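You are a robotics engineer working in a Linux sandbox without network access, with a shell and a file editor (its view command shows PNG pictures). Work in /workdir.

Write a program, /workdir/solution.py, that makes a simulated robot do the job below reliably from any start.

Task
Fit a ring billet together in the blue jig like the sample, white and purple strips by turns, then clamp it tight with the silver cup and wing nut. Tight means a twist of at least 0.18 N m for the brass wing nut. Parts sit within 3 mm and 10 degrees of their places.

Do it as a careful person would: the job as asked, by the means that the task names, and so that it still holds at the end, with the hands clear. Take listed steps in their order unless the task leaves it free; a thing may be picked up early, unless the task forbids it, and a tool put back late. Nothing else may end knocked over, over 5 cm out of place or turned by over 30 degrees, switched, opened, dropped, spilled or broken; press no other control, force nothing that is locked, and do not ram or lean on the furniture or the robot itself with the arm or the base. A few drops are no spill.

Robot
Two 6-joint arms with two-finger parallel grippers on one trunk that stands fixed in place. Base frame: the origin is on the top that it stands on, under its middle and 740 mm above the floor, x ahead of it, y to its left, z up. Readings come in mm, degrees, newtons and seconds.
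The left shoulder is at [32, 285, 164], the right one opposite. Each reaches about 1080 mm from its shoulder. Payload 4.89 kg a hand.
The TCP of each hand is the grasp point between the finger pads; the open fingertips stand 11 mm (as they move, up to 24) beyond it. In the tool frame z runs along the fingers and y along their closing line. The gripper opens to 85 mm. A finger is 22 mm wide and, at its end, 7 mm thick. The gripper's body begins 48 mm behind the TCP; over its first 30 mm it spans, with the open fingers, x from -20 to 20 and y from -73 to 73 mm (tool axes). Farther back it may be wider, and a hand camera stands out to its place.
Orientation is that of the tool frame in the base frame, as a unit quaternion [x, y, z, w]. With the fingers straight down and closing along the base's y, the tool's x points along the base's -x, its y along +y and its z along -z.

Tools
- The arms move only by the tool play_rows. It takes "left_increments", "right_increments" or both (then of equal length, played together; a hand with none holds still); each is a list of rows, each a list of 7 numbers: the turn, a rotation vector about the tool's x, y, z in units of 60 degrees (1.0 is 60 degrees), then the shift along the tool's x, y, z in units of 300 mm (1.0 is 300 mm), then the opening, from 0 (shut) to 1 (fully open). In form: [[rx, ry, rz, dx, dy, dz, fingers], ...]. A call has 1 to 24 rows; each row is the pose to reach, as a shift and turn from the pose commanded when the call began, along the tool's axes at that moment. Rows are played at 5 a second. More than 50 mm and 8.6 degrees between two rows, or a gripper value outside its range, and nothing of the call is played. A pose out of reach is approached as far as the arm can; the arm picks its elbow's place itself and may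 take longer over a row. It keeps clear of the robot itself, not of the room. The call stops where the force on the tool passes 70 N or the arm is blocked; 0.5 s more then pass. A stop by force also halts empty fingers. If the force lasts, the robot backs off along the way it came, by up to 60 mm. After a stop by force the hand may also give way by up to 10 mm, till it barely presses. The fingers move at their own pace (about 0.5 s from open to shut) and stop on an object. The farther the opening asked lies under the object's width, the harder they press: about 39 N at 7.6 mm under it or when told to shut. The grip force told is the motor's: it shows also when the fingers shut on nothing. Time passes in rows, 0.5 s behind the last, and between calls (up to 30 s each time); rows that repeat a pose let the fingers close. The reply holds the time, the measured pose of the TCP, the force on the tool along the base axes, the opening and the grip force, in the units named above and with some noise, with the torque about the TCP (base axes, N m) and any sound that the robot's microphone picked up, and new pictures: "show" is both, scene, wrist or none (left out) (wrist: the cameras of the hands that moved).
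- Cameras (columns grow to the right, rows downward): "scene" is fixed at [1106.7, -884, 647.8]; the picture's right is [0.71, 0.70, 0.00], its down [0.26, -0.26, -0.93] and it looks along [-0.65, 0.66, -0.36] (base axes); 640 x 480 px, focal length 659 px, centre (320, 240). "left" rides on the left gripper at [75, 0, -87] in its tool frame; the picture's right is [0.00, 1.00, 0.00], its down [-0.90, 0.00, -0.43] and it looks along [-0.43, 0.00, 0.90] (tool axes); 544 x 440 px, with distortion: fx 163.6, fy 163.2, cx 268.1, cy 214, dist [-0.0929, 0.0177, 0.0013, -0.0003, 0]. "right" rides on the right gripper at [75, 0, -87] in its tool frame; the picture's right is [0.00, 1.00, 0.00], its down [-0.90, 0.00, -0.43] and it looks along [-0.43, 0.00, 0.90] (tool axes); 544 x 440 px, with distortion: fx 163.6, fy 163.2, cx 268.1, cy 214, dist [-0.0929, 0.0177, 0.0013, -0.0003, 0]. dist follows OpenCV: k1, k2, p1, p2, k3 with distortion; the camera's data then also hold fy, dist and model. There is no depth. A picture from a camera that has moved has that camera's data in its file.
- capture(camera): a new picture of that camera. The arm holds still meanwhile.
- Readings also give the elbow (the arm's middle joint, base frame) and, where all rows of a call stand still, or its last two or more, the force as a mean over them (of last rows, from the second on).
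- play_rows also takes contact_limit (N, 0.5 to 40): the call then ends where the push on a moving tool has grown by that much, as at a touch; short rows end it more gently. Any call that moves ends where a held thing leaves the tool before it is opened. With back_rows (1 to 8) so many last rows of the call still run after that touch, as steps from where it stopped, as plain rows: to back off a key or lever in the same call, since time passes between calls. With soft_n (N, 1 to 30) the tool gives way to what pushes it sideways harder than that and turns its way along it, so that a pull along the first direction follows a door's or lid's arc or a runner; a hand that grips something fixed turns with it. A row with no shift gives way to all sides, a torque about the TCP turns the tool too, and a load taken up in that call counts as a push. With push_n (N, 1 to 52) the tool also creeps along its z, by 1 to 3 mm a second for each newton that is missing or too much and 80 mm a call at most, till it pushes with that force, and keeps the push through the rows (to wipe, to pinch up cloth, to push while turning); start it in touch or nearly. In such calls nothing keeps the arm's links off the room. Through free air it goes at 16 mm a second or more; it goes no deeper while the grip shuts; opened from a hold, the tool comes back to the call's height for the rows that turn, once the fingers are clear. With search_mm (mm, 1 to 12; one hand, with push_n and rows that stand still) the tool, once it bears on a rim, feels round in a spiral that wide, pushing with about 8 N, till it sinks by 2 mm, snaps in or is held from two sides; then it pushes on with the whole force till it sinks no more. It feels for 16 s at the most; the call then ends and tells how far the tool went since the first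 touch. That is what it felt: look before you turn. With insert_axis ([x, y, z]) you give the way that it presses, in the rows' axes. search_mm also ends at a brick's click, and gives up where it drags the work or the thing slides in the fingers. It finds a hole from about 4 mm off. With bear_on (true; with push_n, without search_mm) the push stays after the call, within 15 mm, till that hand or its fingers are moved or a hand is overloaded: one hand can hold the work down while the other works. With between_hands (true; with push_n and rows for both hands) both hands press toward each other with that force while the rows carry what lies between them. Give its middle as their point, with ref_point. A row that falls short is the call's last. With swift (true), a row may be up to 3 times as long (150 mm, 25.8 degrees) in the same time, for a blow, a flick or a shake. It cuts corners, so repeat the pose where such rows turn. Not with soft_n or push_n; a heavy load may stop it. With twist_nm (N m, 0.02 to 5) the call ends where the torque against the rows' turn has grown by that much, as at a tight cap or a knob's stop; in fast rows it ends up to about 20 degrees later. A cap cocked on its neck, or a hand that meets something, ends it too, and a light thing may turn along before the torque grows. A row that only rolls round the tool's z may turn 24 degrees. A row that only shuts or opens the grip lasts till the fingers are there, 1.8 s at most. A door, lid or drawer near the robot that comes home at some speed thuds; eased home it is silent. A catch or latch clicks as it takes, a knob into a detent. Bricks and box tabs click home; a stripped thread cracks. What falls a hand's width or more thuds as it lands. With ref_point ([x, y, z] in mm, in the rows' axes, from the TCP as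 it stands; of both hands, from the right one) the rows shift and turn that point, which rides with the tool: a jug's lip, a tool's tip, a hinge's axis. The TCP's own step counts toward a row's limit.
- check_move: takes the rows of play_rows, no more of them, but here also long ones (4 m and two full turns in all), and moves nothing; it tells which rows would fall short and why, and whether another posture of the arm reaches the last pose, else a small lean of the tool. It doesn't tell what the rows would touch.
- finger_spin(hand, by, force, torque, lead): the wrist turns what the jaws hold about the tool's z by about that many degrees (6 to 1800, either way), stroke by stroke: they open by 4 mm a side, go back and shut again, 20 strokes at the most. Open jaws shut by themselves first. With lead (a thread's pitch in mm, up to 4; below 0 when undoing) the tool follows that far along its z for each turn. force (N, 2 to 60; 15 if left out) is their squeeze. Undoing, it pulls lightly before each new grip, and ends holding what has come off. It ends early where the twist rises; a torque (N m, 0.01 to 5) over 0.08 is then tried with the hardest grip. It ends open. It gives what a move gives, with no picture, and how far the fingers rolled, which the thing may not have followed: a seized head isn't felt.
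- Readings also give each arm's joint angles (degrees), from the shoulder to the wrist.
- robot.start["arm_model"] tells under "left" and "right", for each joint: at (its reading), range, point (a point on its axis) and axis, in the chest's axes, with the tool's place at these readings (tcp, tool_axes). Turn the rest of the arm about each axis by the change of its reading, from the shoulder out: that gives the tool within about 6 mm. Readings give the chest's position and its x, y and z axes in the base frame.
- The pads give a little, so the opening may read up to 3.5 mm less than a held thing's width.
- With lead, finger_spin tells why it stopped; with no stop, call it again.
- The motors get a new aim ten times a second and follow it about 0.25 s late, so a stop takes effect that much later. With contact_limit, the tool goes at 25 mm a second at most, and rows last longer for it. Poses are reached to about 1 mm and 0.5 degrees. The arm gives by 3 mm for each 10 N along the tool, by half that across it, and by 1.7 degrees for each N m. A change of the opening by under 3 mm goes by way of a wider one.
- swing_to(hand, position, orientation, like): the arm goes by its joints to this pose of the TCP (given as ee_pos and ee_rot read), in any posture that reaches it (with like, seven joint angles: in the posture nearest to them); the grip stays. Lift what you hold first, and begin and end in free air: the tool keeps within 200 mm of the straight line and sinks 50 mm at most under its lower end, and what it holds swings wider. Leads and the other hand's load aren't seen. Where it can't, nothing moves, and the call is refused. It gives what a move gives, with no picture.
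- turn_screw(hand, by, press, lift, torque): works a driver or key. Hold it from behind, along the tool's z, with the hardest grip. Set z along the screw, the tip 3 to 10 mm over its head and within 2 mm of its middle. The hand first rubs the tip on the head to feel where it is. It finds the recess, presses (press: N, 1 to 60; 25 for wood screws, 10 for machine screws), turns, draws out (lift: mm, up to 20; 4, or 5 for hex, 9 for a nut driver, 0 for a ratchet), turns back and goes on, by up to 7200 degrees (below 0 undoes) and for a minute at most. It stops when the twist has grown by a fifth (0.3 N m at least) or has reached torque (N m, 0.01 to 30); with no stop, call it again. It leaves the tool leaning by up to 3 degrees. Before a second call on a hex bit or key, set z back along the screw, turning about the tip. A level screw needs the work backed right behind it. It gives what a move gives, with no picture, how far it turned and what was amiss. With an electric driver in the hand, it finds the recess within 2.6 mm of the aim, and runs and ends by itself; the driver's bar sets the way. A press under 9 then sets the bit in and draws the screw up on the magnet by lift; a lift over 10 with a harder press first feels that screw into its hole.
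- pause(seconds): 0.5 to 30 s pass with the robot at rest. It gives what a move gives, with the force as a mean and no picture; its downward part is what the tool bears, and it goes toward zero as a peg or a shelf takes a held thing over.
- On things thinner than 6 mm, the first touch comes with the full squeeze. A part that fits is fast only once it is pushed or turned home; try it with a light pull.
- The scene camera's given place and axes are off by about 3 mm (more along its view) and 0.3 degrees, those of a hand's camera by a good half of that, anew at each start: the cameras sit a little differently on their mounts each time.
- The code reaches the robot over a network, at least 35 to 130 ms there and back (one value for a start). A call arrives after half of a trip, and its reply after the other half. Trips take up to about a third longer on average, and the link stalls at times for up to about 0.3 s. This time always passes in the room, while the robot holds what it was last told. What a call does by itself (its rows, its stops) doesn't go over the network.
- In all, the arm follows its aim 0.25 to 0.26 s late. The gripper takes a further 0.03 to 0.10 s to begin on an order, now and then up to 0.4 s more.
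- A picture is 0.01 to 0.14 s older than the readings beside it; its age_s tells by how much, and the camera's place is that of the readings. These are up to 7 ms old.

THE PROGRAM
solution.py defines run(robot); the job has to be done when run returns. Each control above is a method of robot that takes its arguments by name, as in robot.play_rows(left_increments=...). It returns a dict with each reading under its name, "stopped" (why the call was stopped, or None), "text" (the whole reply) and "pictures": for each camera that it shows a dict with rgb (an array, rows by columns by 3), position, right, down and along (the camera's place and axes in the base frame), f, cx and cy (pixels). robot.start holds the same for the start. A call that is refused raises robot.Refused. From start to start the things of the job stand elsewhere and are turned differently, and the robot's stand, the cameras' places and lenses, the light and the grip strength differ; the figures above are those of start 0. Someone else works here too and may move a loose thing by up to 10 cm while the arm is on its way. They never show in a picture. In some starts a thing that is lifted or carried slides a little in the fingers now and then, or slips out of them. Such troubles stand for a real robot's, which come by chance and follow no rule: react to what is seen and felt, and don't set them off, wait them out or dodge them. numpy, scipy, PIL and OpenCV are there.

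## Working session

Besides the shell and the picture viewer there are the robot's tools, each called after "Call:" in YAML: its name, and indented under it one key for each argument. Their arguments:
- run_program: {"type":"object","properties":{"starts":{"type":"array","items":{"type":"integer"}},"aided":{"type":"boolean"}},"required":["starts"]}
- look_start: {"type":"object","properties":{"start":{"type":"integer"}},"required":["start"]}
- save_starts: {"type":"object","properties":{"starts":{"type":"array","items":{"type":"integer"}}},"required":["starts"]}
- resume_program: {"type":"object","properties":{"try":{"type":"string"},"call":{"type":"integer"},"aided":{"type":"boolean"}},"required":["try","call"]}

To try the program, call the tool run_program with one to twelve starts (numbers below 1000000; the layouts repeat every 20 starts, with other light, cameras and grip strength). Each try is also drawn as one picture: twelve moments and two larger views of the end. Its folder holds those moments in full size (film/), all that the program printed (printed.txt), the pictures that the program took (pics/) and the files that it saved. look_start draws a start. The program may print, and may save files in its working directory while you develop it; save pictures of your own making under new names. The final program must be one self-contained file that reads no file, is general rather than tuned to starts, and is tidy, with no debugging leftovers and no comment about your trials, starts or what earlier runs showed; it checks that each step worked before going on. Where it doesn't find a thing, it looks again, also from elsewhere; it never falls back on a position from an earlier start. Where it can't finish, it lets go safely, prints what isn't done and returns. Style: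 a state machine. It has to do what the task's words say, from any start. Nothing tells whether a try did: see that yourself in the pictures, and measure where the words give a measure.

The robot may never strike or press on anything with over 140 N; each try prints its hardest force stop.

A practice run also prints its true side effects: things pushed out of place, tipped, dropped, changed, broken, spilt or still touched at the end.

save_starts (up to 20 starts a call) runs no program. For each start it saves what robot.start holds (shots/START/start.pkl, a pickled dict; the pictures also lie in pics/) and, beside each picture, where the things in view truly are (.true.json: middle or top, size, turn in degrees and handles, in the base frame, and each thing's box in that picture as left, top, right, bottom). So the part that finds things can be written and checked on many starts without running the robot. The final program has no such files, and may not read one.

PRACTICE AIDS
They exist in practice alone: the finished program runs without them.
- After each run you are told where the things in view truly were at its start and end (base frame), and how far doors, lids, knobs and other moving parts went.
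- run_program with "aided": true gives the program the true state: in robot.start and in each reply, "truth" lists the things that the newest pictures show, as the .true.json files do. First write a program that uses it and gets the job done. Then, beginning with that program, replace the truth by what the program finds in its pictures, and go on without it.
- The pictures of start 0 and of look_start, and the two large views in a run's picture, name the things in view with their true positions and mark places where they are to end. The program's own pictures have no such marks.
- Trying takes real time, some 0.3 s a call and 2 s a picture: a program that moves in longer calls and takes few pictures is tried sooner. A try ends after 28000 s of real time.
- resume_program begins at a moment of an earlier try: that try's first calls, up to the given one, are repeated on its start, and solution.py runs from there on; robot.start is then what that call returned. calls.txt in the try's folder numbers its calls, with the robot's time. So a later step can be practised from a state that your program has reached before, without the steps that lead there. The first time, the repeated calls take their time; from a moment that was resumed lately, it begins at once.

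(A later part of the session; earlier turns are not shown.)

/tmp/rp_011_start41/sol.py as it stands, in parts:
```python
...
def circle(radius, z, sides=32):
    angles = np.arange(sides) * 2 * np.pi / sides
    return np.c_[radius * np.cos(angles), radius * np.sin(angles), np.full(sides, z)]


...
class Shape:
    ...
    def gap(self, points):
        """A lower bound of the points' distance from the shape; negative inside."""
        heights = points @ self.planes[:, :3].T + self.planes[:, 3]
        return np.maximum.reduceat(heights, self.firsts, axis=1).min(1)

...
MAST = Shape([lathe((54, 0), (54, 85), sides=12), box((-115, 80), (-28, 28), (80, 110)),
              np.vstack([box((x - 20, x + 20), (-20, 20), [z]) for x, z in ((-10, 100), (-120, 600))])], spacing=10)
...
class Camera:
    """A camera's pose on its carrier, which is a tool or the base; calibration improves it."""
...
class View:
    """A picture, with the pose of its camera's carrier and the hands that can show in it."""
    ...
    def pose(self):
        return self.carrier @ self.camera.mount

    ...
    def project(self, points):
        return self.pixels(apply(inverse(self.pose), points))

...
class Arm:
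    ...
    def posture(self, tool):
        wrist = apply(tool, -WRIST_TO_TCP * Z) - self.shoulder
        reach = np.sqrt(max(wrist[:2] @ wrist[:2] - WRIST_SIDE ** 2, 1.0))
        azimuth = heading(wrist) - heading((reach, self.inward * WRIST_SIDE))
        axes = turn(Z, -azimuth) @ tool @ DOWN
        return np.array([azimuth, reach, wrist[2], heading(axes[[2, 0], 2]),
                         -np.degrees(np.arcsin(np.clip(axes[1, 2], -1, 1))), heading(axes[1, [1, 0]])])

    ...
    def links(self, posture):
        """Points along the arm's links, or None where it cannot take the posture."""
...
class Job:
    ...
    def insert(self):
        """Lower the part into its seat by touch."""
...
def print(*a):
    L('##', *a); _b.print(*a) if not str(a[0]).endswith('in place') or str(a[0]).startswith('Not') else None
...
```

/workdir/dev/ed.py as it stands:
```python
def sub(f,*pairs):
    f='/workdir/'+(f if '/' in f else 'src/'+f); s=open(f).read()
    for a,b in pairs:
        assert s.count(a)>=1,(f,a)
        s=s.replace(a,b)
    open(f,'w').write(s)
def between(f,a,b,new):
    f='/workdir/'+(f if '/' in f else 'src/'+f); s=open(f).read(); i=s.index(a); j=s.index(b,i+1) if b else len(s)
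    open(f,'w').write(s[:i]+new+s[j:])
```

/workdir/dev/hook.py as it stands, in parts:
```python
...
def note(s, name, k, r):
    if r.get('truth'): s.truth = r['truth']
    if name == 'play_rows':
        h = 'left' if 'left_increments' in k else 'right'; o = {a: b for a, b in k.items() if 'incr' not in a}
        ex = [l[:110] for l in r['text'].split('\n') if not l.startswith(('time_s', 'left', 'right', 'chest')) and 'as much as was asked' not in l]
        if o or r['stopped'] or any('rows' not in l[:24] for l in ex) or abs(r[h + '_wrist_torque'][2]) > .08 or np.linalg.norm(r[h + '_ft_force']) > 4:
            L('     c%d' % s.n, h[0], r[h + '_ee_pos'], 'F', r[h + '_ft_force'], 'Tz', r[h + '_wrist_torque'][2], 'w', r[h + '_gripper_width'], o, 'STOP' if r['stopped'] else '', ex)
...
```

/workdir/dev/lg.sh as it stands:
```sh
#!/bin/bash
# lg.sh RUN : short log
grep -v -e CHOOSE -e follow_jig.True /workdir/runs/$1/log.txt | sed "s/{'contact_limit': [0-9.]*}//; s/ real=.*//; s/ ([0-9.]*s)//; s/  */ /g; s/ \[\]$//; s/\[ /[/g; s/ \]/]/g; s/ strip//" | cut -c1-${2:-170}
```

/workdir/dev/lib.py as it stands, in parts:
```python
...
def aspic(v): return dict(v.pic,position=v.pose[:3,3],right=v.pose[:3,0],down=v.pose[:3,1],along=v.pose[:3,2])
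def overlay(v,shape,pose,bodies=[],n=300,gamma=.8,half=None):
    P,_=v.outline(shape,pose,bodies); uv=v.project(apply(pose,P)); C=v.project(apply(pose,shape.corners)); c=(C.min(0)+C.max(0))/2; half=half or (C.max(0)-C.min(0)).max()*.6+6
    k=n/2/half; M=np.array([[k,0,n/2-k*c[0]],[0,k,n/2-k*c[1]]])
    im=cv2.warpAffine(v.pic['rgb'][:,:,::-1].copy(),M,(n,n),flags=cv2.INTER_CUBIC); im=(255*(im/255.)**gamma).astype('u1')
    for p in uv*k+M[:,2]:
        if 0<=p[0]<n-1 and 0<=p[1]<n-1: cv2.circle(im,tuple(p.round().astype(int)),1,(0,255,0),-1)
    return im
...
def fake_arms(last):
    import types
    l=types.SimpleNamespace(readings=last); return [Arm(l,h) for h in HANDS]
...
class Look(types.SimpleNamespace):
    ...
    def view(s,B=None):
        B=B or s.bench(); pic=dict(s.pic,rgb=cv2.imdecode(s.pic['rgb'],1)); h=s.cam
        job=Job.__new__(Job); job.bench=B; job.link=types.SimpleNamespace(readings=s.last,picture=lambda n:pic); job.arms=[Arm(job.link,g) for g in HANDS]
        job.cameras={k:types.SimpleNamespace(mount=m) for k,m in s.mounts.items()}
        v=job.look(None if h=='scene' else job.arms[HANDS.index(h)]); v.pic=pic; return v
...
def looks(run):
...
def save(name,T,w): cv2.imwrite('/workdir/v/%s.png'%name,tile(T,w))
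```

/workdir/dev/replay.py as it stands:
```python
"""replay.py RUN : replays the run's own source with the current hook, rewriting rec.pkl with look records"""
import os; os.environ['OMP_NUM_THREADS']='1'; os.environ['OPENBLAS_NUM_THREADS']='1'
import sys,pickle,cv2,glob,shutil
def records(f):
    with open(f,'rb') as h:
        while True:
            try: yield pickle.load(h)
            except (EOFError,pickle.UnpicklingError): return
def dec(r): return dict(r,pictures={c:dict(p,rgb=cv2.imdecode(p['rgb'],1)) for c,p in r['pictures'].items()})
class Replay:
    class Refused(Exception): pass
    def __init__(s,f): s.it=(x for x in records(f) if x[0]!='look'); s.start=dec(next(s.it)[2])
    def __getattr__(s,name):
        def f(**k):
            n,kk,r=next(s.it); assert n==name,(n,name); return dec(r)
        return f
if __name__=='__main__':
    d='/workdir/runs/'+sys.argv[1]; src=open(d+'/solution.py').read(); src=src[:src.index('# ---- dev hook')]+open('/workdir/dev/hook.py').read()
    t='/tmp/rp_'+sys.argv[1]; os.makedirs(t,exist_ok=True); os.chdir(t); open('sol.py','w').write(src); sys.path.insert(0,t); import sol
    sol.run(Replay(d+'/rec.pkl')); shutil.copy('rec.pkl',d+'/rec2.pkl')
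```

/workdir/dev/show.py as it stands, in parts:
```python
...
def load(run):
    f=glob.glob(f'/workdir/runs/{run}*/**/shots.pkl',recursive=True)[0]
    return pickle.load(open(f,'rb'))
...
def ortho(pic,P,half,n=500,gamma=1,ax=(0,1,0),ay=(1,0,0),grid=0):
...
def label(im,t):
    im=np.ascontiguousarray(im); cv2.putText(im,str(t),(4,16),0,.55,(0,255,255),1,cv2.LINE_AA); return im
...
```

```bash
cd /workdir && python3 - <<'E'
import sys; sys.path.insert(0,'dev')
from ed import *
sub('dev/hook.py',("l.startswith(('time_s', 'left', 'right', 'chest'))","l.startswith(('time_s', 'left', 'right', 'chest', 'hardest', 'stops so'))"))
E
dev/lg.sh 011_start40 400 | sed "s/'hardest[^']*'//g; s/'stops so far[^']*'//; s/\[[, ]*\]//" | grep -v -e '{} *$' -e '^ locate '| cut -c1-170 | sed -n '60,170p'; dev/lg.sh 011_start40 | sed -n '14,24p'
```

```text
 c129 r [298.7, -22.3, 110.5] F [-0.3, 0.0, 0.4] Tz -0.02 w 7.6 
CHECK purple c131 t=202
 follow_billet [298.1 -3. 55.] tilt 0.0 yaw 31.3 | err [0.1 0. 0.] tilt 0 yaw -150.0
 find_in_jig 0.46 h=15.8 [298.5 -17.2 61.8] tilt 0.0 yaw -88.1 | err [0.5 -0.2 -0.2] tilt 0 yaw 92.0
## purple: in place
PICK white c133 t=202
 grasp right jig=True w=8/24 at [0. -5. 79.4] pitch 0 posture [37. 337.9 166.4 -0. 0. 54.9]
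 c139 r [249.9, -110.2, 88.5] F [0.5, -0.2, -0.8] Tz 0.03 w 24.1 
AIM white c141 t=215
 locate_held 0.49 d=[0.1 0.2 -0.1] [-0.2 0.2 -0.6] [311.4 -8.7 176.6] tilt 0.4 yaw 61.6 | err [0.4 0.3 0.6] tilt 0 yaw 152.0
 follow_billet [298.3 -2.8 55.] tilt 0.0 yaw 31.2 | err [0.3 0.2 0.] tilt 0 yaw -150.0
INSERT white c144 t=218
 c147 r [314.9, -11.7, 125.8] F [0.0, 0.3, -0.1] Tz 0.0 w 7.6 
CHECK white c149 t=228
 follow_billet [298. -2.6 55.] tilt 0.0 yaw 32.0 | err [-0. -0.6 0.] tilt 0 yaw -148.0
 find_in_jig 0.68 h=16.1 [310.7 -9.5 62.1] tilt 0.1 yaw -26.1 | err [0.7 -0.5 0.1] tilt 0 yaw 151.0
## white: in place
PICK purple c151 t=228
 grasp right jig=True w=8/24 at [0. 5. 79.4] pitch 0 posture [27.2 342. 166.4 -0. 0. 62.7]
 c157 r [303.7, -146.3, 89.2] F [0.2, -1.1, 0.2] Tz -0.01 w 24.3 
AIM purple c159 t=243
 locate_held 0.45 d=[-10.3 0.1 0.2] [-0.2 -11.5 -0.7] [283. 6.4 175.4] tilt 11.4 yaw 62.6 | err [-1. 0.4 -0.6] tilt 0 yaw 151.0
 follow_billet [298.3 -2.9 55.] tilt 0.0 yaw 32.4 | err [0.3 -0.9 0.] tilt 0 yaw -148.0
 locate_held 0.43 d=[0. 0.2 -0.] [-0.2 -0. -1.2] [286.3 3.1 176.8] tilt 0.5 yaw 63.6 | err [-0.7 1.1 -0.2] tilt 11 yaw 151.0
 follow_billet [298.5 -2.8 55.] tilt 0.0 yaw 32.2 | err [0.5 -0.8 0.] tilt 0 yaw -148.0
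INSERT purple c165 t=249
 c170 r [276.3, 7.8, 183.6] F [-0.7, 1.0, 3.3] Tz -0.02 w 7.5 STOP 
## purple: it missed its seat
AIM purple c170 t=256
 locate_held 0.35 d=[0. 0.1 0.] [-0.1 0. -0.4] [285.1 2.8 175.3] tilt 0.9 yaw 62.5 | err [1.1 -0.2 -12.7] tilt 16 yaw 150.0
 follow_billet [298.6 -3.1 55.] tilt 0.0 yaw 32.6 | err [0.6 -0.1 0.] tilt 0 yaw -148.0
INSERT purple c173 t=257
 c178 r [276.7, 8.2, 183.7] F [-0.8, -0.4, 0.4] Tz -0.01 w 7.5 STOP 
 c179 r [274.3, 6.1, 150.8] F [0.5, 0.8, 1.1] Tz -0.02 w 7.5 {'push_n': 8, 'search_mm': 3, 'insert_axis': [-0.19669211450526797, 0.019631189778173564, 0.9802687531893177]
CHECK purple c181 t=276
 follow_billet [298.6 -3.3 55.] tilt 0.0 yaw 33.7 | err [0.6 -0.3 0.] tilt 0 yaw -148.0
 find_in_jig 0.00 h=19.0 [310.5 4.8 65.] tilt 0.1 yaw 30.5 | err [11.5 21.8 3.] tilt 0 yaw 92.0
## purple: it is not in the jig
SURVEY purple c183 t=276
 read_rack ['p', 'w']
PICK purple c193 t=292
 grasp left jig=True w=8/24 at [-5. -0. 79.4] pitch 0 posture [-61.3 627.6 166.4 0. 0. 51.5]
 c199 l [245.3, -195.1, 88.0] F [0.1, 0.3, 0.0] Tz 0.03 w 23.4 
AIM purple c201 t=313
 locate_held 0.44 d=[-0.1 -0.1 -0.] [0. -0. -0.4] [285.8 4.6 176.5] tilt 0.2 yaw -25.8 | err [-0.2 -0.4 -0.5] tilt 1 yaw 64.0
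 follow_billet [297.5 -2.6 55.] tilt 0.0 yaw 32.4 | err [-0.5 0.4 0.] tilt 0 yaw -148.0
INSERT purple c204 t=316
 c209 l [281.4, 5.8, 125.6] F [0.2, 0.7, 0.4] Tz 0.0 w 7.5 
CHECK purple c211 t=329
 follow_billet [297.9 -3. 55.] tilt 0.0 yaw 33.1 | err [-0.1 -0. 0.] tilt 0 yaw -148.0
 find_in_jig 0.23 h=16.0 [285.1 3.6 62.] tilt 0.0 yaw 153.6 | err [-0.9 0.6 -0.] tilt 0 yaw 63.0
## purple: in place
PICK white c213 t=329
 grasp left jig=True w=8/24 at [-5. 0. 79.4] pitch 0 posture [-59.2 584.5 166.4 0. 0. 59.7]
 c217 l [246.5, -150.1, 88.9] F [-1.1, 0.1, -0.3] Tz 0.02 w 24.5 
AIM white c219 t=339
 locate_held 0.39 d=[0.5 -0.2 -0.] [0.1 0.3 0.2] [285.8 -11.1 177.2] tilt 0.5 yaw 32.6 | err [0.8 -0.1 0.2] tilt 0 yaw 123.0
 follow_billet [298.2 -3.4 55.] tilt 0.0 yaw 33.6 | err [0.2 -0.4 0.] tilt 0 yaw -148.0
INSERT white c222 t=342
 c227 l [281.9, -13.2, 123.9] F [2.5, 1.0, 1.1] Tz 0.01 w 7.6 
CHECK white c229 t=355
 follow_billet [298.1 -3.4 55.] tilt 0.0 yaw 32.4 | err [0.1 -0.4 0.] tilt 0 yaw -149.0
 find_in_jig 0.49 h=16.0 [285.9 -11.2 62.] tilt 0.0 yaw -147.6 | err [-0.1 -0.2 0.] tilt 0 yaw 122.0
## white: in place
FIND purple c231 t=355
 c234 l [300.7, 0.1, 123.0] F [0.0, 0.6, 2.2] Tz 0.0 w 15.7 {} STOP [, , 'stopped in row 8 (left hand): the force on the tool passed its limit at 70 N (the readings are f
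PICK purple c235 t=360
 grasp right jig=True w=8/15 at [0. -21.7 64.3] pitch 60 posture [41.7 268.7 80.1 -27.2 13.2 23.9]
 c242 r [215.9, -29.5, 35.6] F [0.2, -0.7, 0.0] Tz -0.02 w 15.3 
AIM purple c244 t=382
 locate_held 0.43 d=[0.1 -0.1 0.1] [-0. 0. -0.1] [311.5 3.7 176.5] tilt 0.3 yaw 122.4 | err [0.5 0.7 0.5] tilt 180 yaw -57.0
 follow_billet [295.9 -2.3 55.] tilt 0.0 yaw 5.6 | err [-2.1 0.7 0.] tilt 0 yaw -149.0
 locate_held 0.35 d=[0.1 -0.6 0.2] [-0. 0.2 0.7] [310.2 -0.8 176.6] tilt 0.6 yaw 95.0 | err [1.2 0.2 0.6] tilt 180 yaw -84.0
 follow_billet [295.4 -2.1 55.] tilt 0.0 yaw 31.3 | err [-2.6 0.9 0.] tilt 0 yaw -149.0
 locate_held 0.42 d=[-0. -0.3 -0.] [-0. -0.1 0.3] [308. 5.3 177.8] tilt 0.3 yaw 121.0 | err [1. 0.3 0.8] tilt 180 yaw -58.0
 follow_billet [295.2 -2.1 55.] tilt 0.0 yaw 32.2 | err [-2.8 0.9 0.] tilt 0 yaw -149.0
INSERT purple c253 t=392
 c258 r [325.4, 18.2, 149.9] F [-0.4, 0.4, 0.1] Tz -0.04 w 7.5 STOP 
## purple: it missed its seat
AIM purple c258 t=400
 locate_held 0.42 d=[-0.1 -0.1 -0.3] [-0. -0.2 0.] [308.8 4.7 176.6] tilt 0.2 yaw 122.4 | err [0.8 -0.3 0.6] tilt 179 yaw -57.0
 follow_billet [295. -2. 55.] tilt 0.0 yaw 32.2 | err [-3. 1. 0.] tilt 0 yaw -149.0
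INSERT purple c261 t=402
 c265 r [325.2, 17.1, 149.7] F [-0.3, 0.6, 0.2] Tz 0.0 w 7.5 STOP 
 c266 r [327.6, 18.0, 147.4] F [-0.8, 1.3, 7.7] Tz -0.04 w 7.5 {'push_n': 8, 'search_mm': 3, 'insert_axis': [-0.8676032882503298, -0.012307920183667997, 0.497104666361087
## purple: it missed its seat
AIM purple c266 t=426
 locate_held 0.39 d=[0. -0.2 -0.2] [0. -0.3 0.1] [306.7 5.7 173.2] tilt 0.5 yaw 121.2 | err [1.7 -0.3 -1.8] tilt 178 yaw -58.0
 follow_billet [295.6 -2.4 55.] tilt 0.0 yaw 12.3 | err [-3.4 1.6 0.] tilt 0 yaw -151.0
 locate_held 0.35 d=[-0. -0. -0.1] [-0. -0.2 -0.1] [310.1 0.4 178.1] tilt 0.4 yaw 102.4 | err [1.1 -0.6 -1.9] tilt 178 yaw -77.0
 follow_billet [295.3 -2.2 55.] tilt 0.0 yaw 29.8 | err [-3.7 1.8 0.] tilt 0 yaw -151.0
 locate_held 0.39 d=[0.1 -0.3 0.] [0. 0. 0.4] [308. 5.4 177.5] tilt 0.1 yaw 119.6 | err [1. -0.6 -1.5] tilt 178 yaw -60.0
 follow_billet [295.8 -2.5 55.] tilt 0.0 yaw 31.1 | err [-3.2 1.5 0.] tilt 0 yaw -151.0
INSERT purple c275 t=433
 c280 r [325.7, 17.0, 147.2] F [0.3, -0.6, 1.1] Tz 0.0 w 7.5 STOP 
 c281 r [329.2, 17.4, 145.3] F [-1.7, 1.5, 7.4] Tz -0.09 w 7.5 {'push_n': 8, 'search_mm': 3, 'insert_axis': [-0.8700702782137536, -0.019613919684897674, 0.492537313432835
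 c283 r [361.2, 37.8, 165.8] F [-0.7, -0.1, 0.2] Tz -0.01 w 15.3 {} ['heard: thud', , ]
CHECK purple c283 t=462
 follow_billet [298.9 -3.6 55.] tilt 0.0 yaw 22.0 | err [0.9 0.4 0.] tilt 0 yaw -158.0
 find_in_jig 0.00 h=24.5 [312.3 1.8 70.5] tilt 0.1 yaw 23.3 | err [15.3 19.8 8.5] tilt 0 yaw 85.0
## purple: it is not in the jig
SURVEY purple c285 t=462
 read_rack
FIND purple c295 t=475
PICK purple c300 t=488
 grasp left jig=True w=8/24 at [-0. -20. 74.6] pitch 45 posture [-52.3 715.2 30.9 37.6 26.8 -30.4]
 c306 l [396.9, -57.0, 24.7] F [0.1, -1.5, 2.3] Tz 0.02 w 24.7 
AIM purple c308 t=510
 locate_held 0.49 d=[-0.2 -0. 0.2] [0. -0.3 -0.3] [311. 1. 177.3] tilt 0.6 yaw 112.5 | err [1. -0. 1.3] tilt 180 yaw 22.0
 follow_billet [298.5 -3.8 55.] tilt 0.0 yaw 22.6 | err [0.5 0.2 0.] tilt 0 yaw -158.0
INSERT purple c311 t=514
PICK core c28 t=53
 grasp right jig=True w=35/51 at [2. 3.4 60.6] pitch 15 posture [55.9 328.4 130.4 12. -9.1 36.6]
## core: it is no longer there
FIND core c30 t=58
 locate core 0.00 [149.9 -160.9 31.3] tilt 55.0 yaw -11.7 | err [72.9 54.1 1.3] tilt 0 yaw -147.0
 locate core 0.43 [76.4 -215.3 30.] tilt 0.0 yaw 32.7 | err [-0.6 -0.3 0.] tilt 0 yaw -147.0
 locate core 0.15 [499.4 2.1 22.4] tilt 80.1 yaw 61.6 | err [352.4 -7.9 190.4] tilt 0 yaw 90.0
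 locate core 0.11 [509.6 -140.4 17.5] tilt 90.0 yaw 26.0 | err [362.6 -150.4 185.5] tilt 0 yaw 90.0
 c36 r [38.1, -152.3, 166.9] F [-1.4, 0.6, -0.1] Tz -0.02 w 51.3 {} STOP ['the right forearm leant on something, up to 33 N', 'hardest press of base, trunk or arm so far:
 c37 r [126.4, -129.5, 82.6] F [-0.1, -0.8, 1.1] Tz -0.01 w 51.3 {} ['hardest press of base, trunk or arm so far: 31 N', 'stops so far: 1']
 locate core 0.43 [76.1 -215.2 30.] tilt 0.0 yaw 32.4 | err [-0.9 -0.2 0.] tilt 0 yaw -147.0
```

View /workdir/runs/011_start40/film.png

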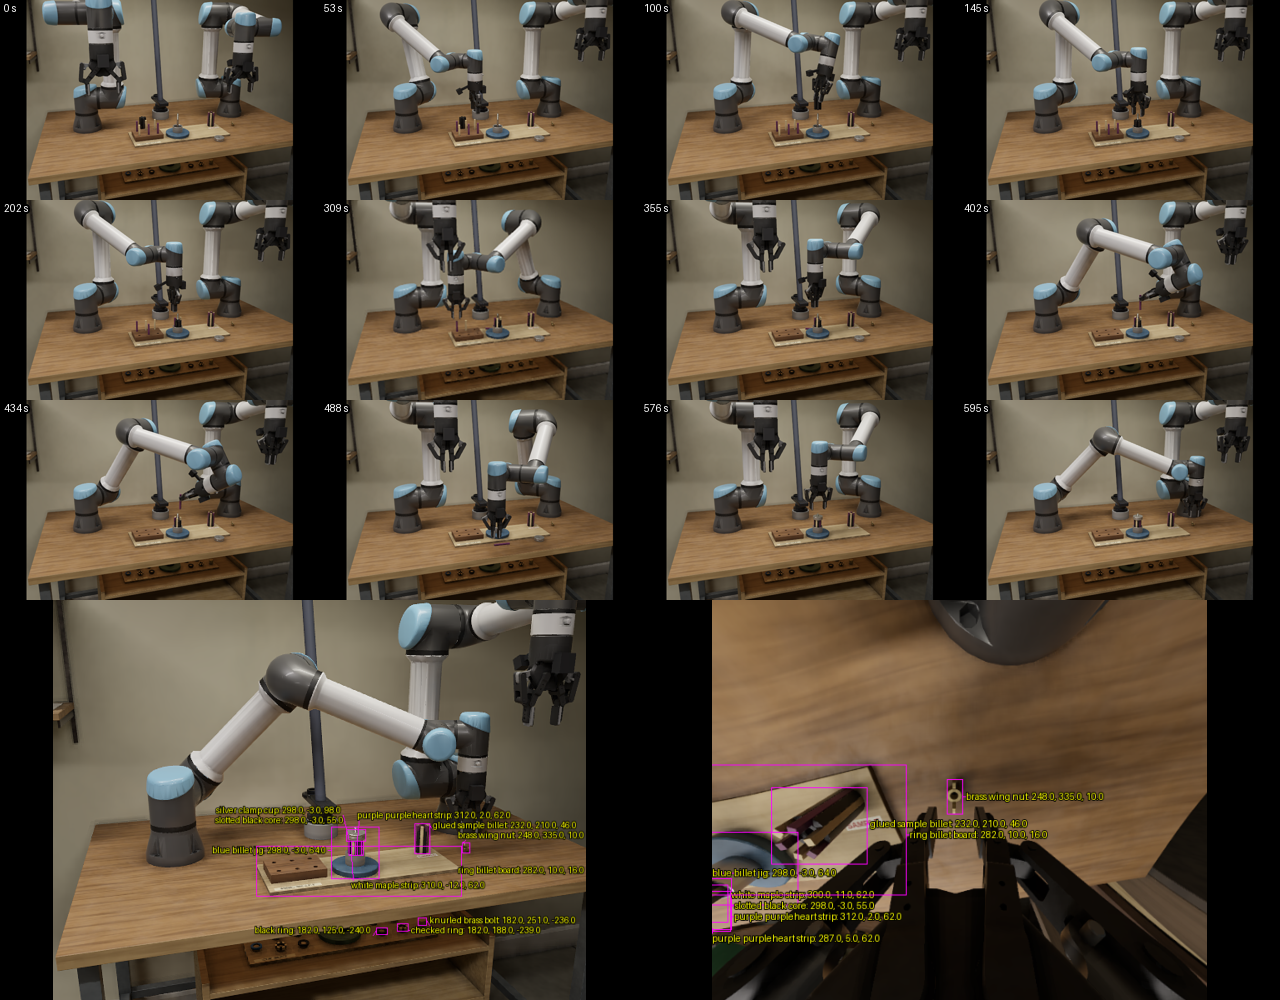

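```bash
cd /workdir/dev && cat > t12.py <<'E'
from lib import *
n=0
for name,k,r in records('/workdir/runs/011_start40/rec.pkl'):
    if n in (35,36,47,48,51,54,57):
        a=fake_arms(r)[1]; p=a.posture(a.tool); Lk=a.links(p).reshape(7,5,3)
        print(n,r['right_joint angles'],r['right_elbow'],p); print(Lk[0].round(0).tolist(), MAST.gap(Lk.reshape(-1,3)).min())
        if n==48: print(r['text'][:600])
    n+=1
    if n>60: break
T=[]
for s in (0,1,2,3,5,7):
    st=pickle.load(open(f'/workdir/shots/{s}/start.pkl','rb')); pic=st['pictures']['scene']
    v=View(pic,Camera(pic,np.eye(4)),np.eye(4),[],None); v.pic=pic
    T.append(label(overlay(v,MAST,np.eye(4),n=420),str(np.round(pic['position']))))
save('a',T,3)
E
python3 t12.py
```

```text
Traceback (most recent call last):
  File "/workdir/dev/t12.py", line 5, in <module>
    a=fake_arms(r)[1]; p=a.posture(a.tool); Lk=a.links(p).reshape(7,5,3)
      ~~~~~~~~~^^^
  File "/workdir/dev/lib.py", line 37, in fake_arms
    l=types.SimpleNamespace(readings=last); return [Arm(l,h) for h in HANDS]
                                                    ~~~^^^^^
  File "/workdir/src/f_arm.py", line 35, in __init__
    self.opening = min(self.width, 85.0)
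                       ^^^^^^^^^^
  File "/workdir/src/f_arm.py", line 47, in width
    return max(self.reading("gripper_width"), 0.0)
               ~~~~~~~~~~~~^^^^^^^^^^^^^^^^^
  File "/workdir/src/f_arm.py", line 39, in reading
    return self.link.readings[f"{self.name}_{name}"]
           ~~~~~~~~~~~~~~~~~~^^^^^^^^^^^^^^^^^^^^^^^
KeyError: 'left_gripper_width'
```

View /workdir/v/a.png

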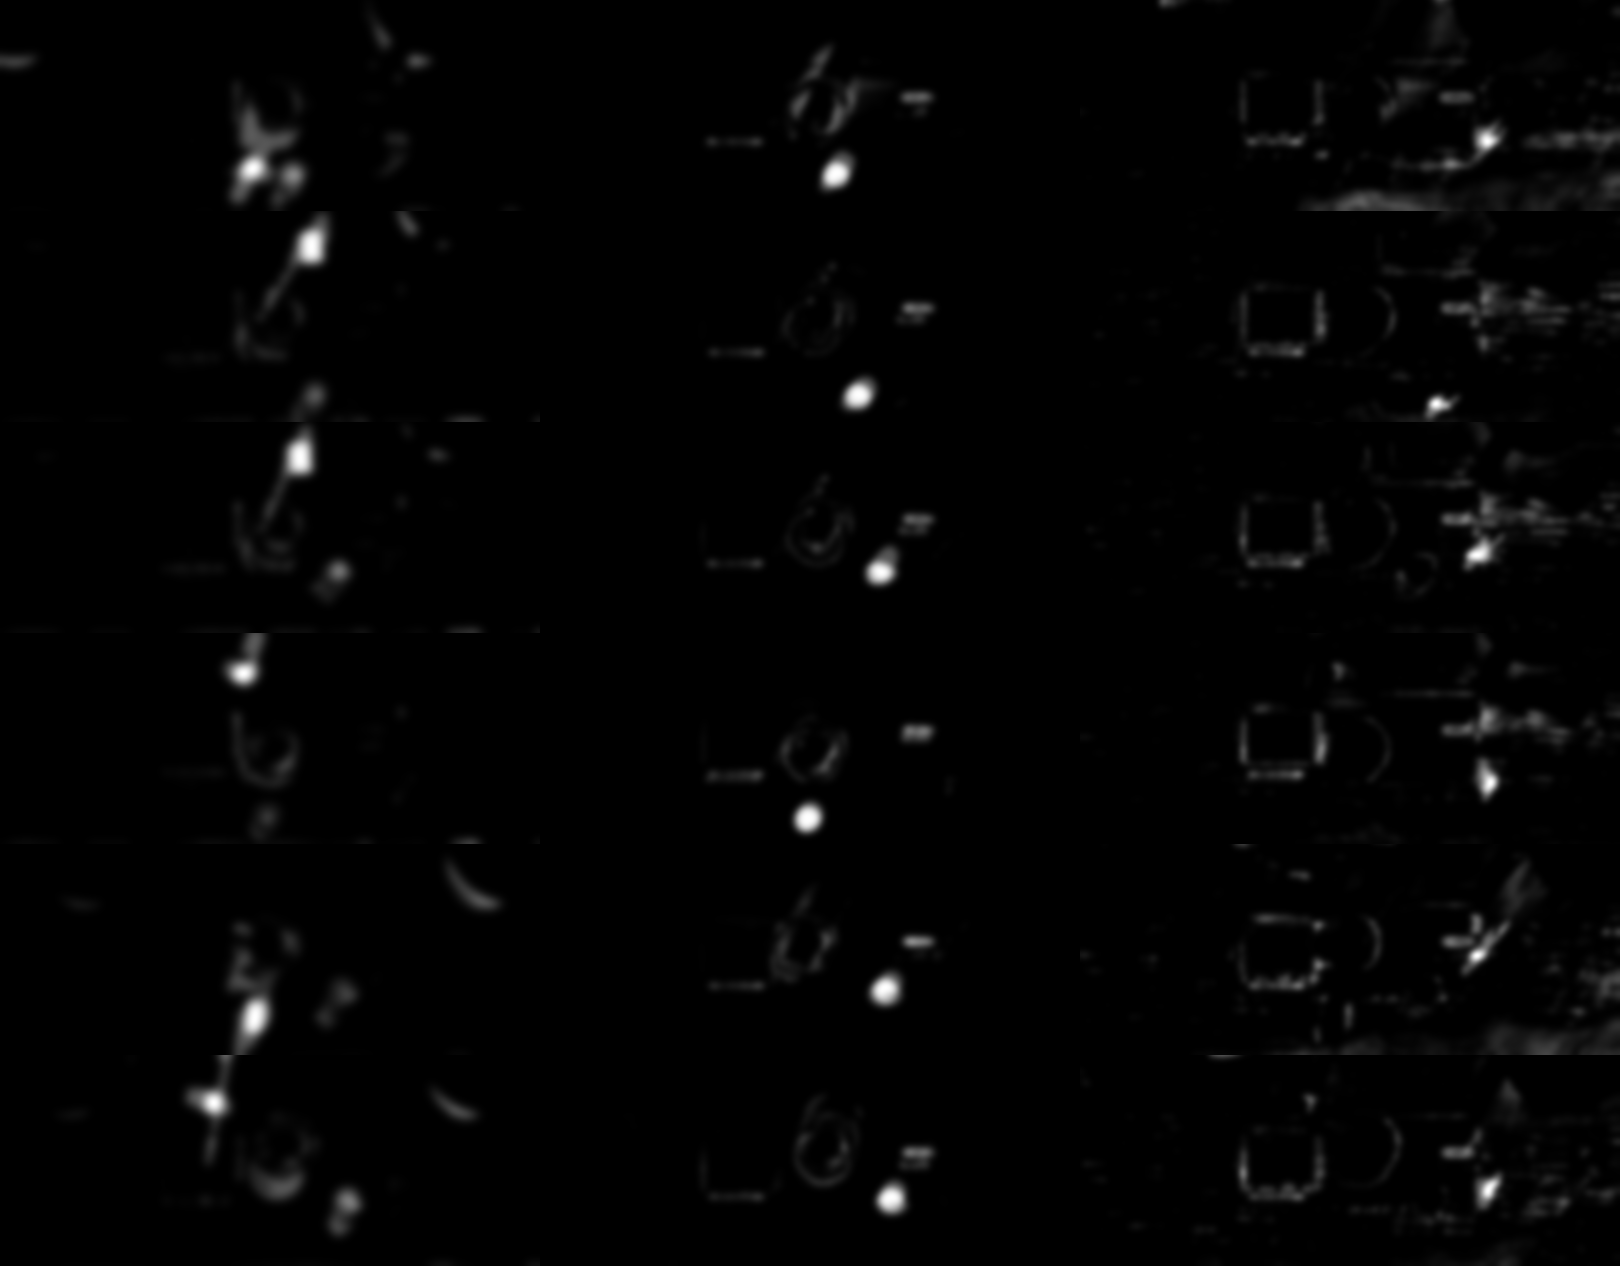

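```bash
cd /workdir/dev && sed -i 's/(35,36,47/(36,47/' t12.py && python3 t12.py
```

```text
36 [65.2, -35.4, 0.0, 140.5, 105.5, 90.4, -24.5] [-48.0, -644.6, 513.5] [ 65.38 232.78 244.89  -0.35  -0.38  24.29]
[[-76.0, -358.0, 164.0], [-201.0, -570.0, 511.0], [-33.0, -647.0, 511.0], [124.0, -303.0, 408.0], [-6.0, -244.0, 408.0]] 132.97875397859013
47 [63.5, -30.6, 0.0, 149.9, 111.6, 102.8, -58.3] [-41.1, -611.0, 530.1] [ 63.8  225.75 160.38   7.93 -12.86  58.04]
[[-75.0, -354.0, 164.0], [-192.0, -535.0, 531.0], [-26.0, -617.0, 531.0], [125.0, -311.0, 338.0], [-3.0, -248.0, 338.0]] 138.7185722187935
48 [63.1, -36.1, 0.0, 144.2, 101.2, 102.8, -58.8] [-58.8, -638.5, 508.7] [ 63.38 221.91 209.3    6.99 -12.72  58.63]
[[-74.0, -353.0, 164.0], [-208.0, -565.0, 508.0], [-43.0, -648.0, 508.0], [124.0, -315.0, 385.0], [-4.0, -251.0, 385.0]] 142.0221938048594
time_s: 89.5
left_ee_pos: [559.7, 286.0, 402.9]
left_ee_rot: [0.0, 1.0, -0.001, -0.001]
left_ft_force: [-0.5, 0.0, 0.4]
left_wrist_torque: [-0.02, 0.0, -0.02]
left_gripper_width: 85.0
left_grasp_force: 0.1
left_joint angles: [0.0, 1.6, 0.0, 80.2, 81.7, 89.9, -0.1]
left_elbow: [72.1, 413.4, 589.3]
right_ee_pos: [75.3, -211.6, 139.0]
right_ee_rot: [0.871, -0.475, 0.113, 0.056]
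right_ft_force: [0.1, 0.4, -1.5]
right_wrist_torque: [0.04, -0.03, 0.02]
right_gripper_width: 35.2
right_grasp_force: 26.7
right_joint angles: [63.1, -36.1, 0.0, 144.2, 101.2, 102.8, -58.8]
right_elbow: [-58.8, -638.5, 508
51 [62.7, -34.2, 0.0, 142.4, 100.9, 102.9, -59.3] [-56.9, -628.5, 515.1] [ 62.98 233.19 216.27   7.38 -12.86  58.98]
[[-74.0, -352.0, 164.0], [-204.0, -553.0, 516.0], [-39.0, -637.0, 516.0], [130.0, -305.0, 393.0], [2.0, -240.0, 393.0]] 131.84191686766007
54 [62.6, -36.0, 0.0, 139.2, 96.2, 102.7, -59.5] [-61.6, -635.9, 507.5] [ 62.8  231.42 242.11   7.07 -12.67  59.35]
[[-73.0, -351.0, 164.0], [-210.0, -562.0, 508.0], [-45.0, -646.0, 508.0], [129.0, -307.0, 418.0], [2.0, -242.0, 418.0]] 133.3751448597758
57 [62.6, -36.0, 0.0, 136.9, 93.3, 102.8, -59.6] [-61.6, -635.9, 507.5] [ 62.85 235.13 256.41   7.66 -12.77  59.34]
[[-73.0, -352.0, 164.0], [-209.0, -561.0, 509.0], [-45.0, -646.0, 509.0], [131.0, -304.0, 434.0], [4.0, -238.0, 434.0]] 130.08626408926
```

```bash
cd /workdir/dev && cat > t12.py <<'E'
from lib import *
T=[]
for s in range(20):
    st=pickle.load(open(f'/workdir/shots/{s}/start.pkl','rb')); pic=st['pictures']['scene']
    T.append(label(cv2.resize((255*(pic['rgb'][:,:,::-1]/255.)**.7).astype('u1'),(320,240),interpolation=cv2.INTER_AREA),s))
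save('a',T,5)
E
python3 t12.py
```

```text
(no output)
```

View /workdir/v/a.png

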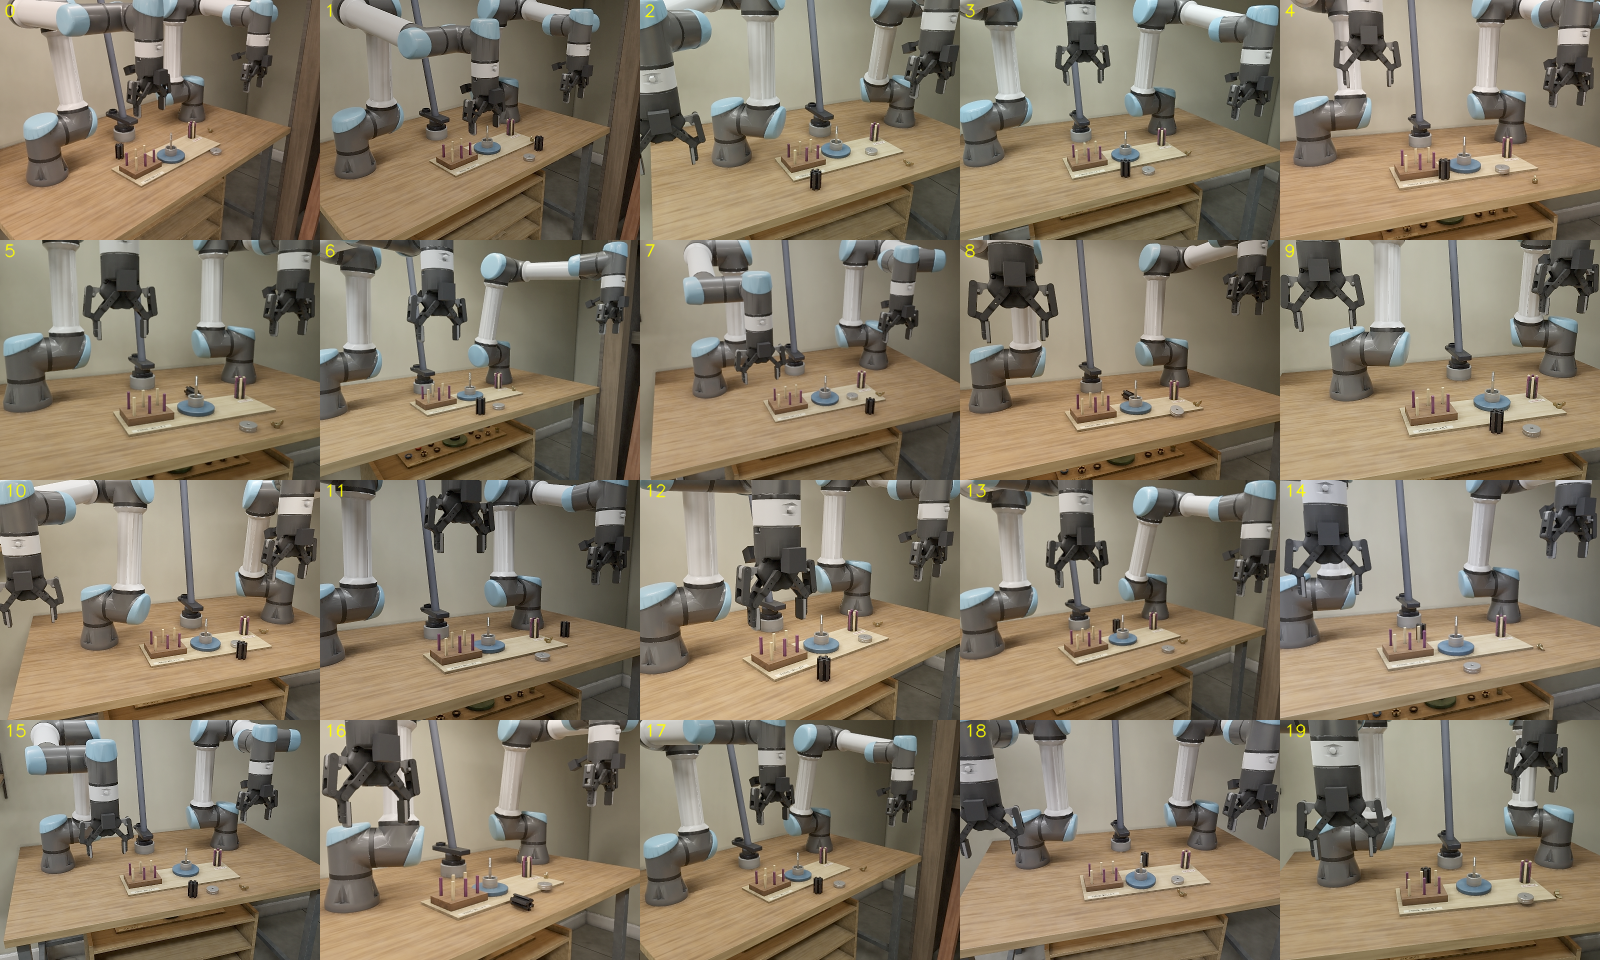

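```bash
cd /workdir && grep -l "leant" runs/*/log.txt runs/*/printed.txt 2>/dev/null; grep -h -B1 "leant" runs/00*/log.txt | cut -c1-420 | head -12; cd dev; cat > t12.py <<'E'
from lib import *
T=[]
for run in ('011_start40','011_start42'):
    l=[l for l in looks(run) if l.cam=='scene'][0]; v=l.view(); print(l.board[:2,3],v.pose[:3,3])
    im=ortho(aspic(v),(-150,-200,0),300,600,grid=50); T.append(im)
save('a',T,2)
E
python3 t12.py
```

```text
runs/011_start40/log.txt
[282.02   9.9 ] [1477.89 -446.83  534.83]
[232.27 -40.07] [ 993.5  -718.76  365.57]
```

View /workdir/v/a.png

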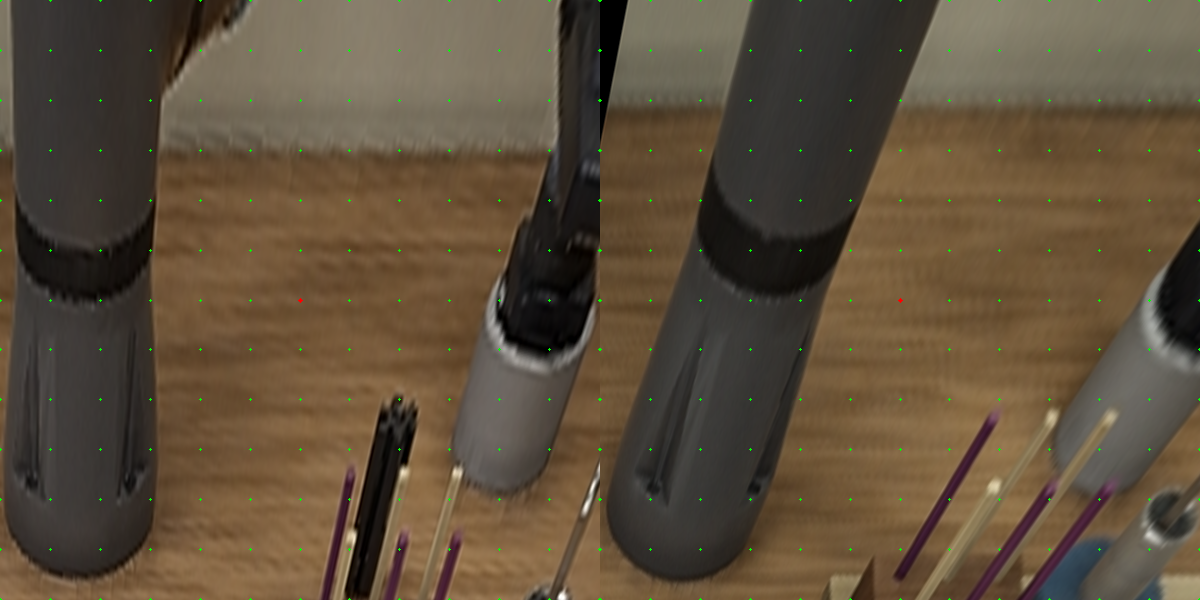

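```bash
cd /workdir && grep -i -h -E "upper|blocked|lean" runs/00*/log.txt runs/00*/printed.txt runs/00*/calls.txt | cut -c1-500 | head -8; ls runs; ls runs/011*/rec2.pkl
```

```text
002_start1
003_start1
004_start1
004_start4
005_start1
006_start1
007_start1
008_start1
009_start23
009_start25
009_start28
009_start34
009_start36
009_start39
010_start1
011_start40
011_start41
011_start42
011_start45
runs/011_start40/rec2.pkl
runs/011_start41/rec2.pkl
runs/011_start42/rec2.pkl
runs/011_start45/rec2.pkl
```

```bash
cd /workdir/dev; grep -i -h -E "stopped|force" ../runs/004*/*.txt ../runs/003*/*.txt | grep -v -E "^(left|right)_" | cut -c1-400 | head -5; cat > t12.py <<'E'
from lib import *
l=[l for l in looks('011_start40') if l.cam=='scene' and 48<l.n<60]; T=[]
for x in (l[0],l[-1]):
    v=x.view(); im=(255*(v.pic['rgb'][:,:,::-1]/255.)**.7).astype('u1').copy()
    for y in range(-1100,-400,100):
        for xx,c in ((-300,(0,255,0)),(-100,(0,0,255))): cv2.circle(im,tuple(v.project(np.array([xx,y,500.])).astype(int)),2,c,-1)
    T.append(cv2.resize(im[:330,:330],None,fx=2,fy=2))
save('a',T,2)
E
python3 t12.py
```

```text
dict_keys(['stopped', 'text', 'taken', 'truth', 'pictures'])
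```

View /workdir/v/a.png

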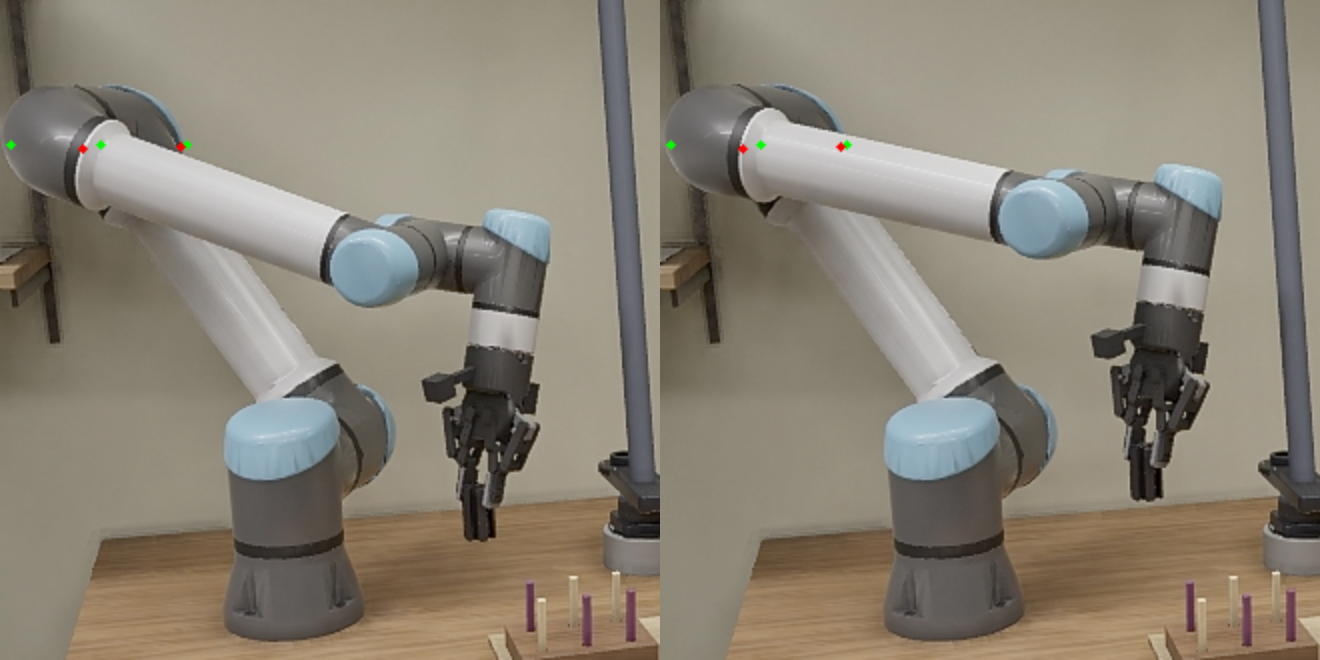

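```bash
cd /workdir/dev; cat > t12.py <<'E'
from lib import *
import json
T=[]
l=[l for l in looks('011_start40') if l.cam=='scene'][0]; T.append(label(ortho(aspic(l.view()),(282-250,10-700,0),400,320,grid=100),'40'))
for s in (7,10,15,18):
    st=pickle.load(open(f'/workdir/shots/{s}/start.pkl','rb')); pic=st['pictures']['scene']
    t=json.load(open(glob.glob(f'/workdir/shots/{s}/pics/*scene.true.json')[0])); t=t if isinstance(t,list) else t['things']
    b=[x for x in t if 'board' in x['name']][0]['centre']
    pic={k:(np.array(v) if isinstance(v,list) else v) for k,v in pic.items()}
    T.append(label(ortho(pic,(b[0]-250,b[1]-700,0),400,320,grid=100),str(b)))
save('a',T,5)
E
python3 t12.py
```

```text
Traceback (most recent call last):
  File "/workdir/dev/t12.py", line 8, in <module>
    b=[x for x in t if 'board' in x['name']][0]['centre']
      ~~~~~~~~~~~~~~~~~~~~~~~~~~~~~~~~~~~~~~^^^
IndexError: list index out of range
```

View /workdir/v/a.png

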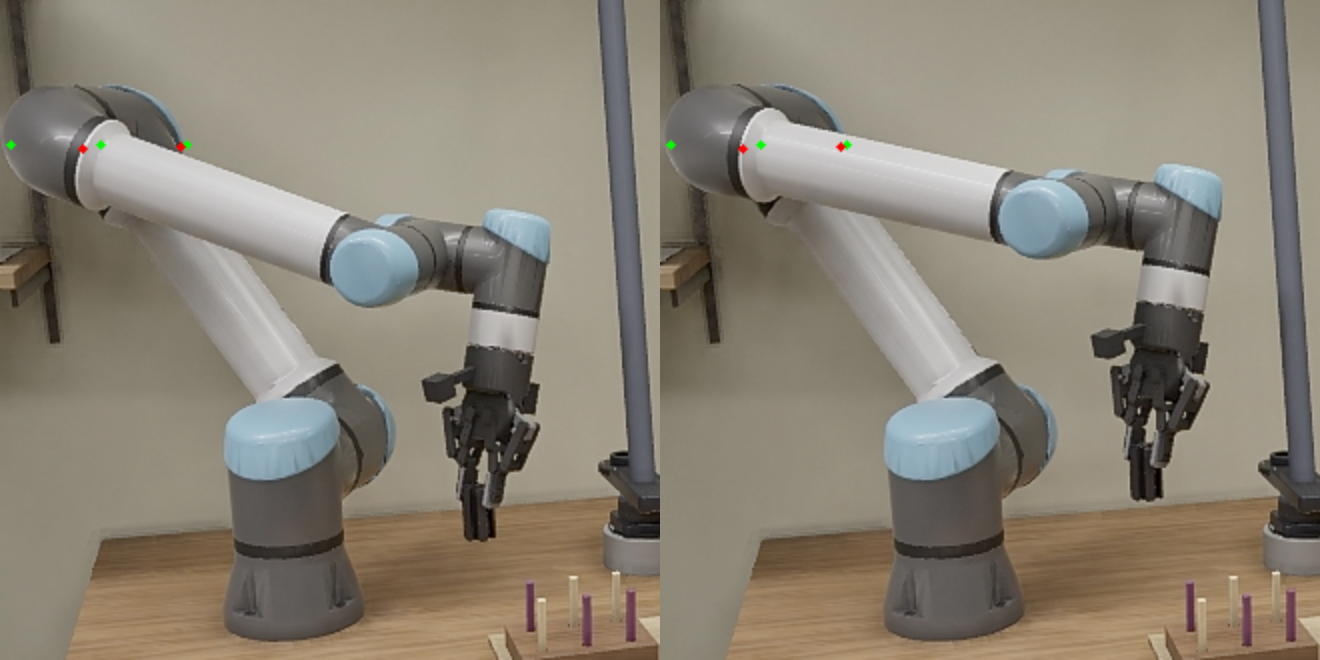

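```bash
cd /workdir/dev; python3 - <<'E'
from ed import *
sub('dev/t12.py',("t=json.load(open(glob.glob(f'/workdir/shots/{s}/pics/*scene.true.json')[0])); t=t if isinstance(t,list) else t['things']","t=[json.load(open(f)) for f in glob.glob(f'/workdir/shots/{s}/pics/*.true.json')]; t=sum([x if isinstance(x,list) else x['things'] for x in t],[])"),
("b=[x for x in t if 'board' in x['name']][0]['centre']","b=np.array([x for x in t if 'sample' in x['name']][0]['centre'])+(50,-200,0)"))
E
python3 t12.py && echo ok
```

```text
Traceback (most recent call last):
  File "/workdir/dev/t12.py", line 8, in <module>
    b=np.array([x for x in t if 'sample' in x['name']][0]['centre'])+(50,-200,0)
               ~~~~~~~~~~~~~~~~~~~~~~~~~~~~~~~~~~~~~~~^^^
IndexError: list index out of range
```

```bash
cd /workdir/dev; ls ../shots/7 ../shots/7/pics; head -c 700 ../shots/7/pics/*scene.true.json | tr -d ' \n'; cat lib0.py | head -12
```

```text
../shots/7:
pics
start.pkl

../shots/7/pics:
000_left.json
000_left.png
000_left.true.json
000_right.json
000_right.png
000_right.true.json
000_scene.json
000_scene.png
000_scene.true.json
{"time_s":0.0,"things":[{"name":"bluebilletjig","centre":[332.0,10.0,64.0],"size":[116.0,116.0,110.0],"yaw":90.0,"tilt":0,"foot_top_z":[9.0,119.0],"box":[342,270,398,333]},{"name":"slottedblackcore","centre":[475.0,134.0,30.0],"size":[35.0,36.0,60.0],"yaw":-175.0,"tilt":0,"foot_top_z":[0.0,60.0],"box":[449,314,471,350]},{"name":"whitemaplestrip","centre":[354.0,-195.0,46.0],"size":[8.0,8.0,74.0],"yaw":90.0,"tilt":0,"foot_top_z":[9.0,83.0],"box":[275,308,280,334]},{"name":"purplepurpleheartstrip","centre":[354.0,-150.0,46.0],"size":[8.0,8.0,74.0],"yaw":90.0,"tilt":0,"foot_top_z":[9.0,83.0],"box":[29exec(open('/workdir/src/a_head.py').read()); exec(open('/workdir/src/b_shape.py').read())
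np.set_printoptions(precision=2,suppress=True,linewidth=200)
class View:
    def __init__(s,pic):
        s.pic=pic
        A=np.c_[pic['right'],pic['down'],pic['along']]; u,_,v=np.linalg.svd(A)
        s.told=pose_of(pic['position'],u@v); s.pose=s.told
        im=cv2.GaussianBlur(pic['rgb'].astype('f4'),(0,0),.6)
        s.im=im
    def pixels(s,P):
        p=s.pic; x,y=P[:,0]/P[:,2],P[:,1]/P[:,2]
        k1,k2,p1,p2,k3=p.get('dist',[0]*5); r=x*x+y*y; g=1+k1*r+k2*r*r
```

```bash
cd /workdir/dev; python3 - <<'E'
from ed import *
sub('dev/t12.py',("b=np.array([x for x in t if 'sample' in x['name']][0]['centre'])+(50,-200,0)","b=np.max([x['centre'] for x in t if 'strip' in x['name']],axis=0)+(-22,115,0)"))
E
python3 t12.py && echo ok
```

```text
ok
```

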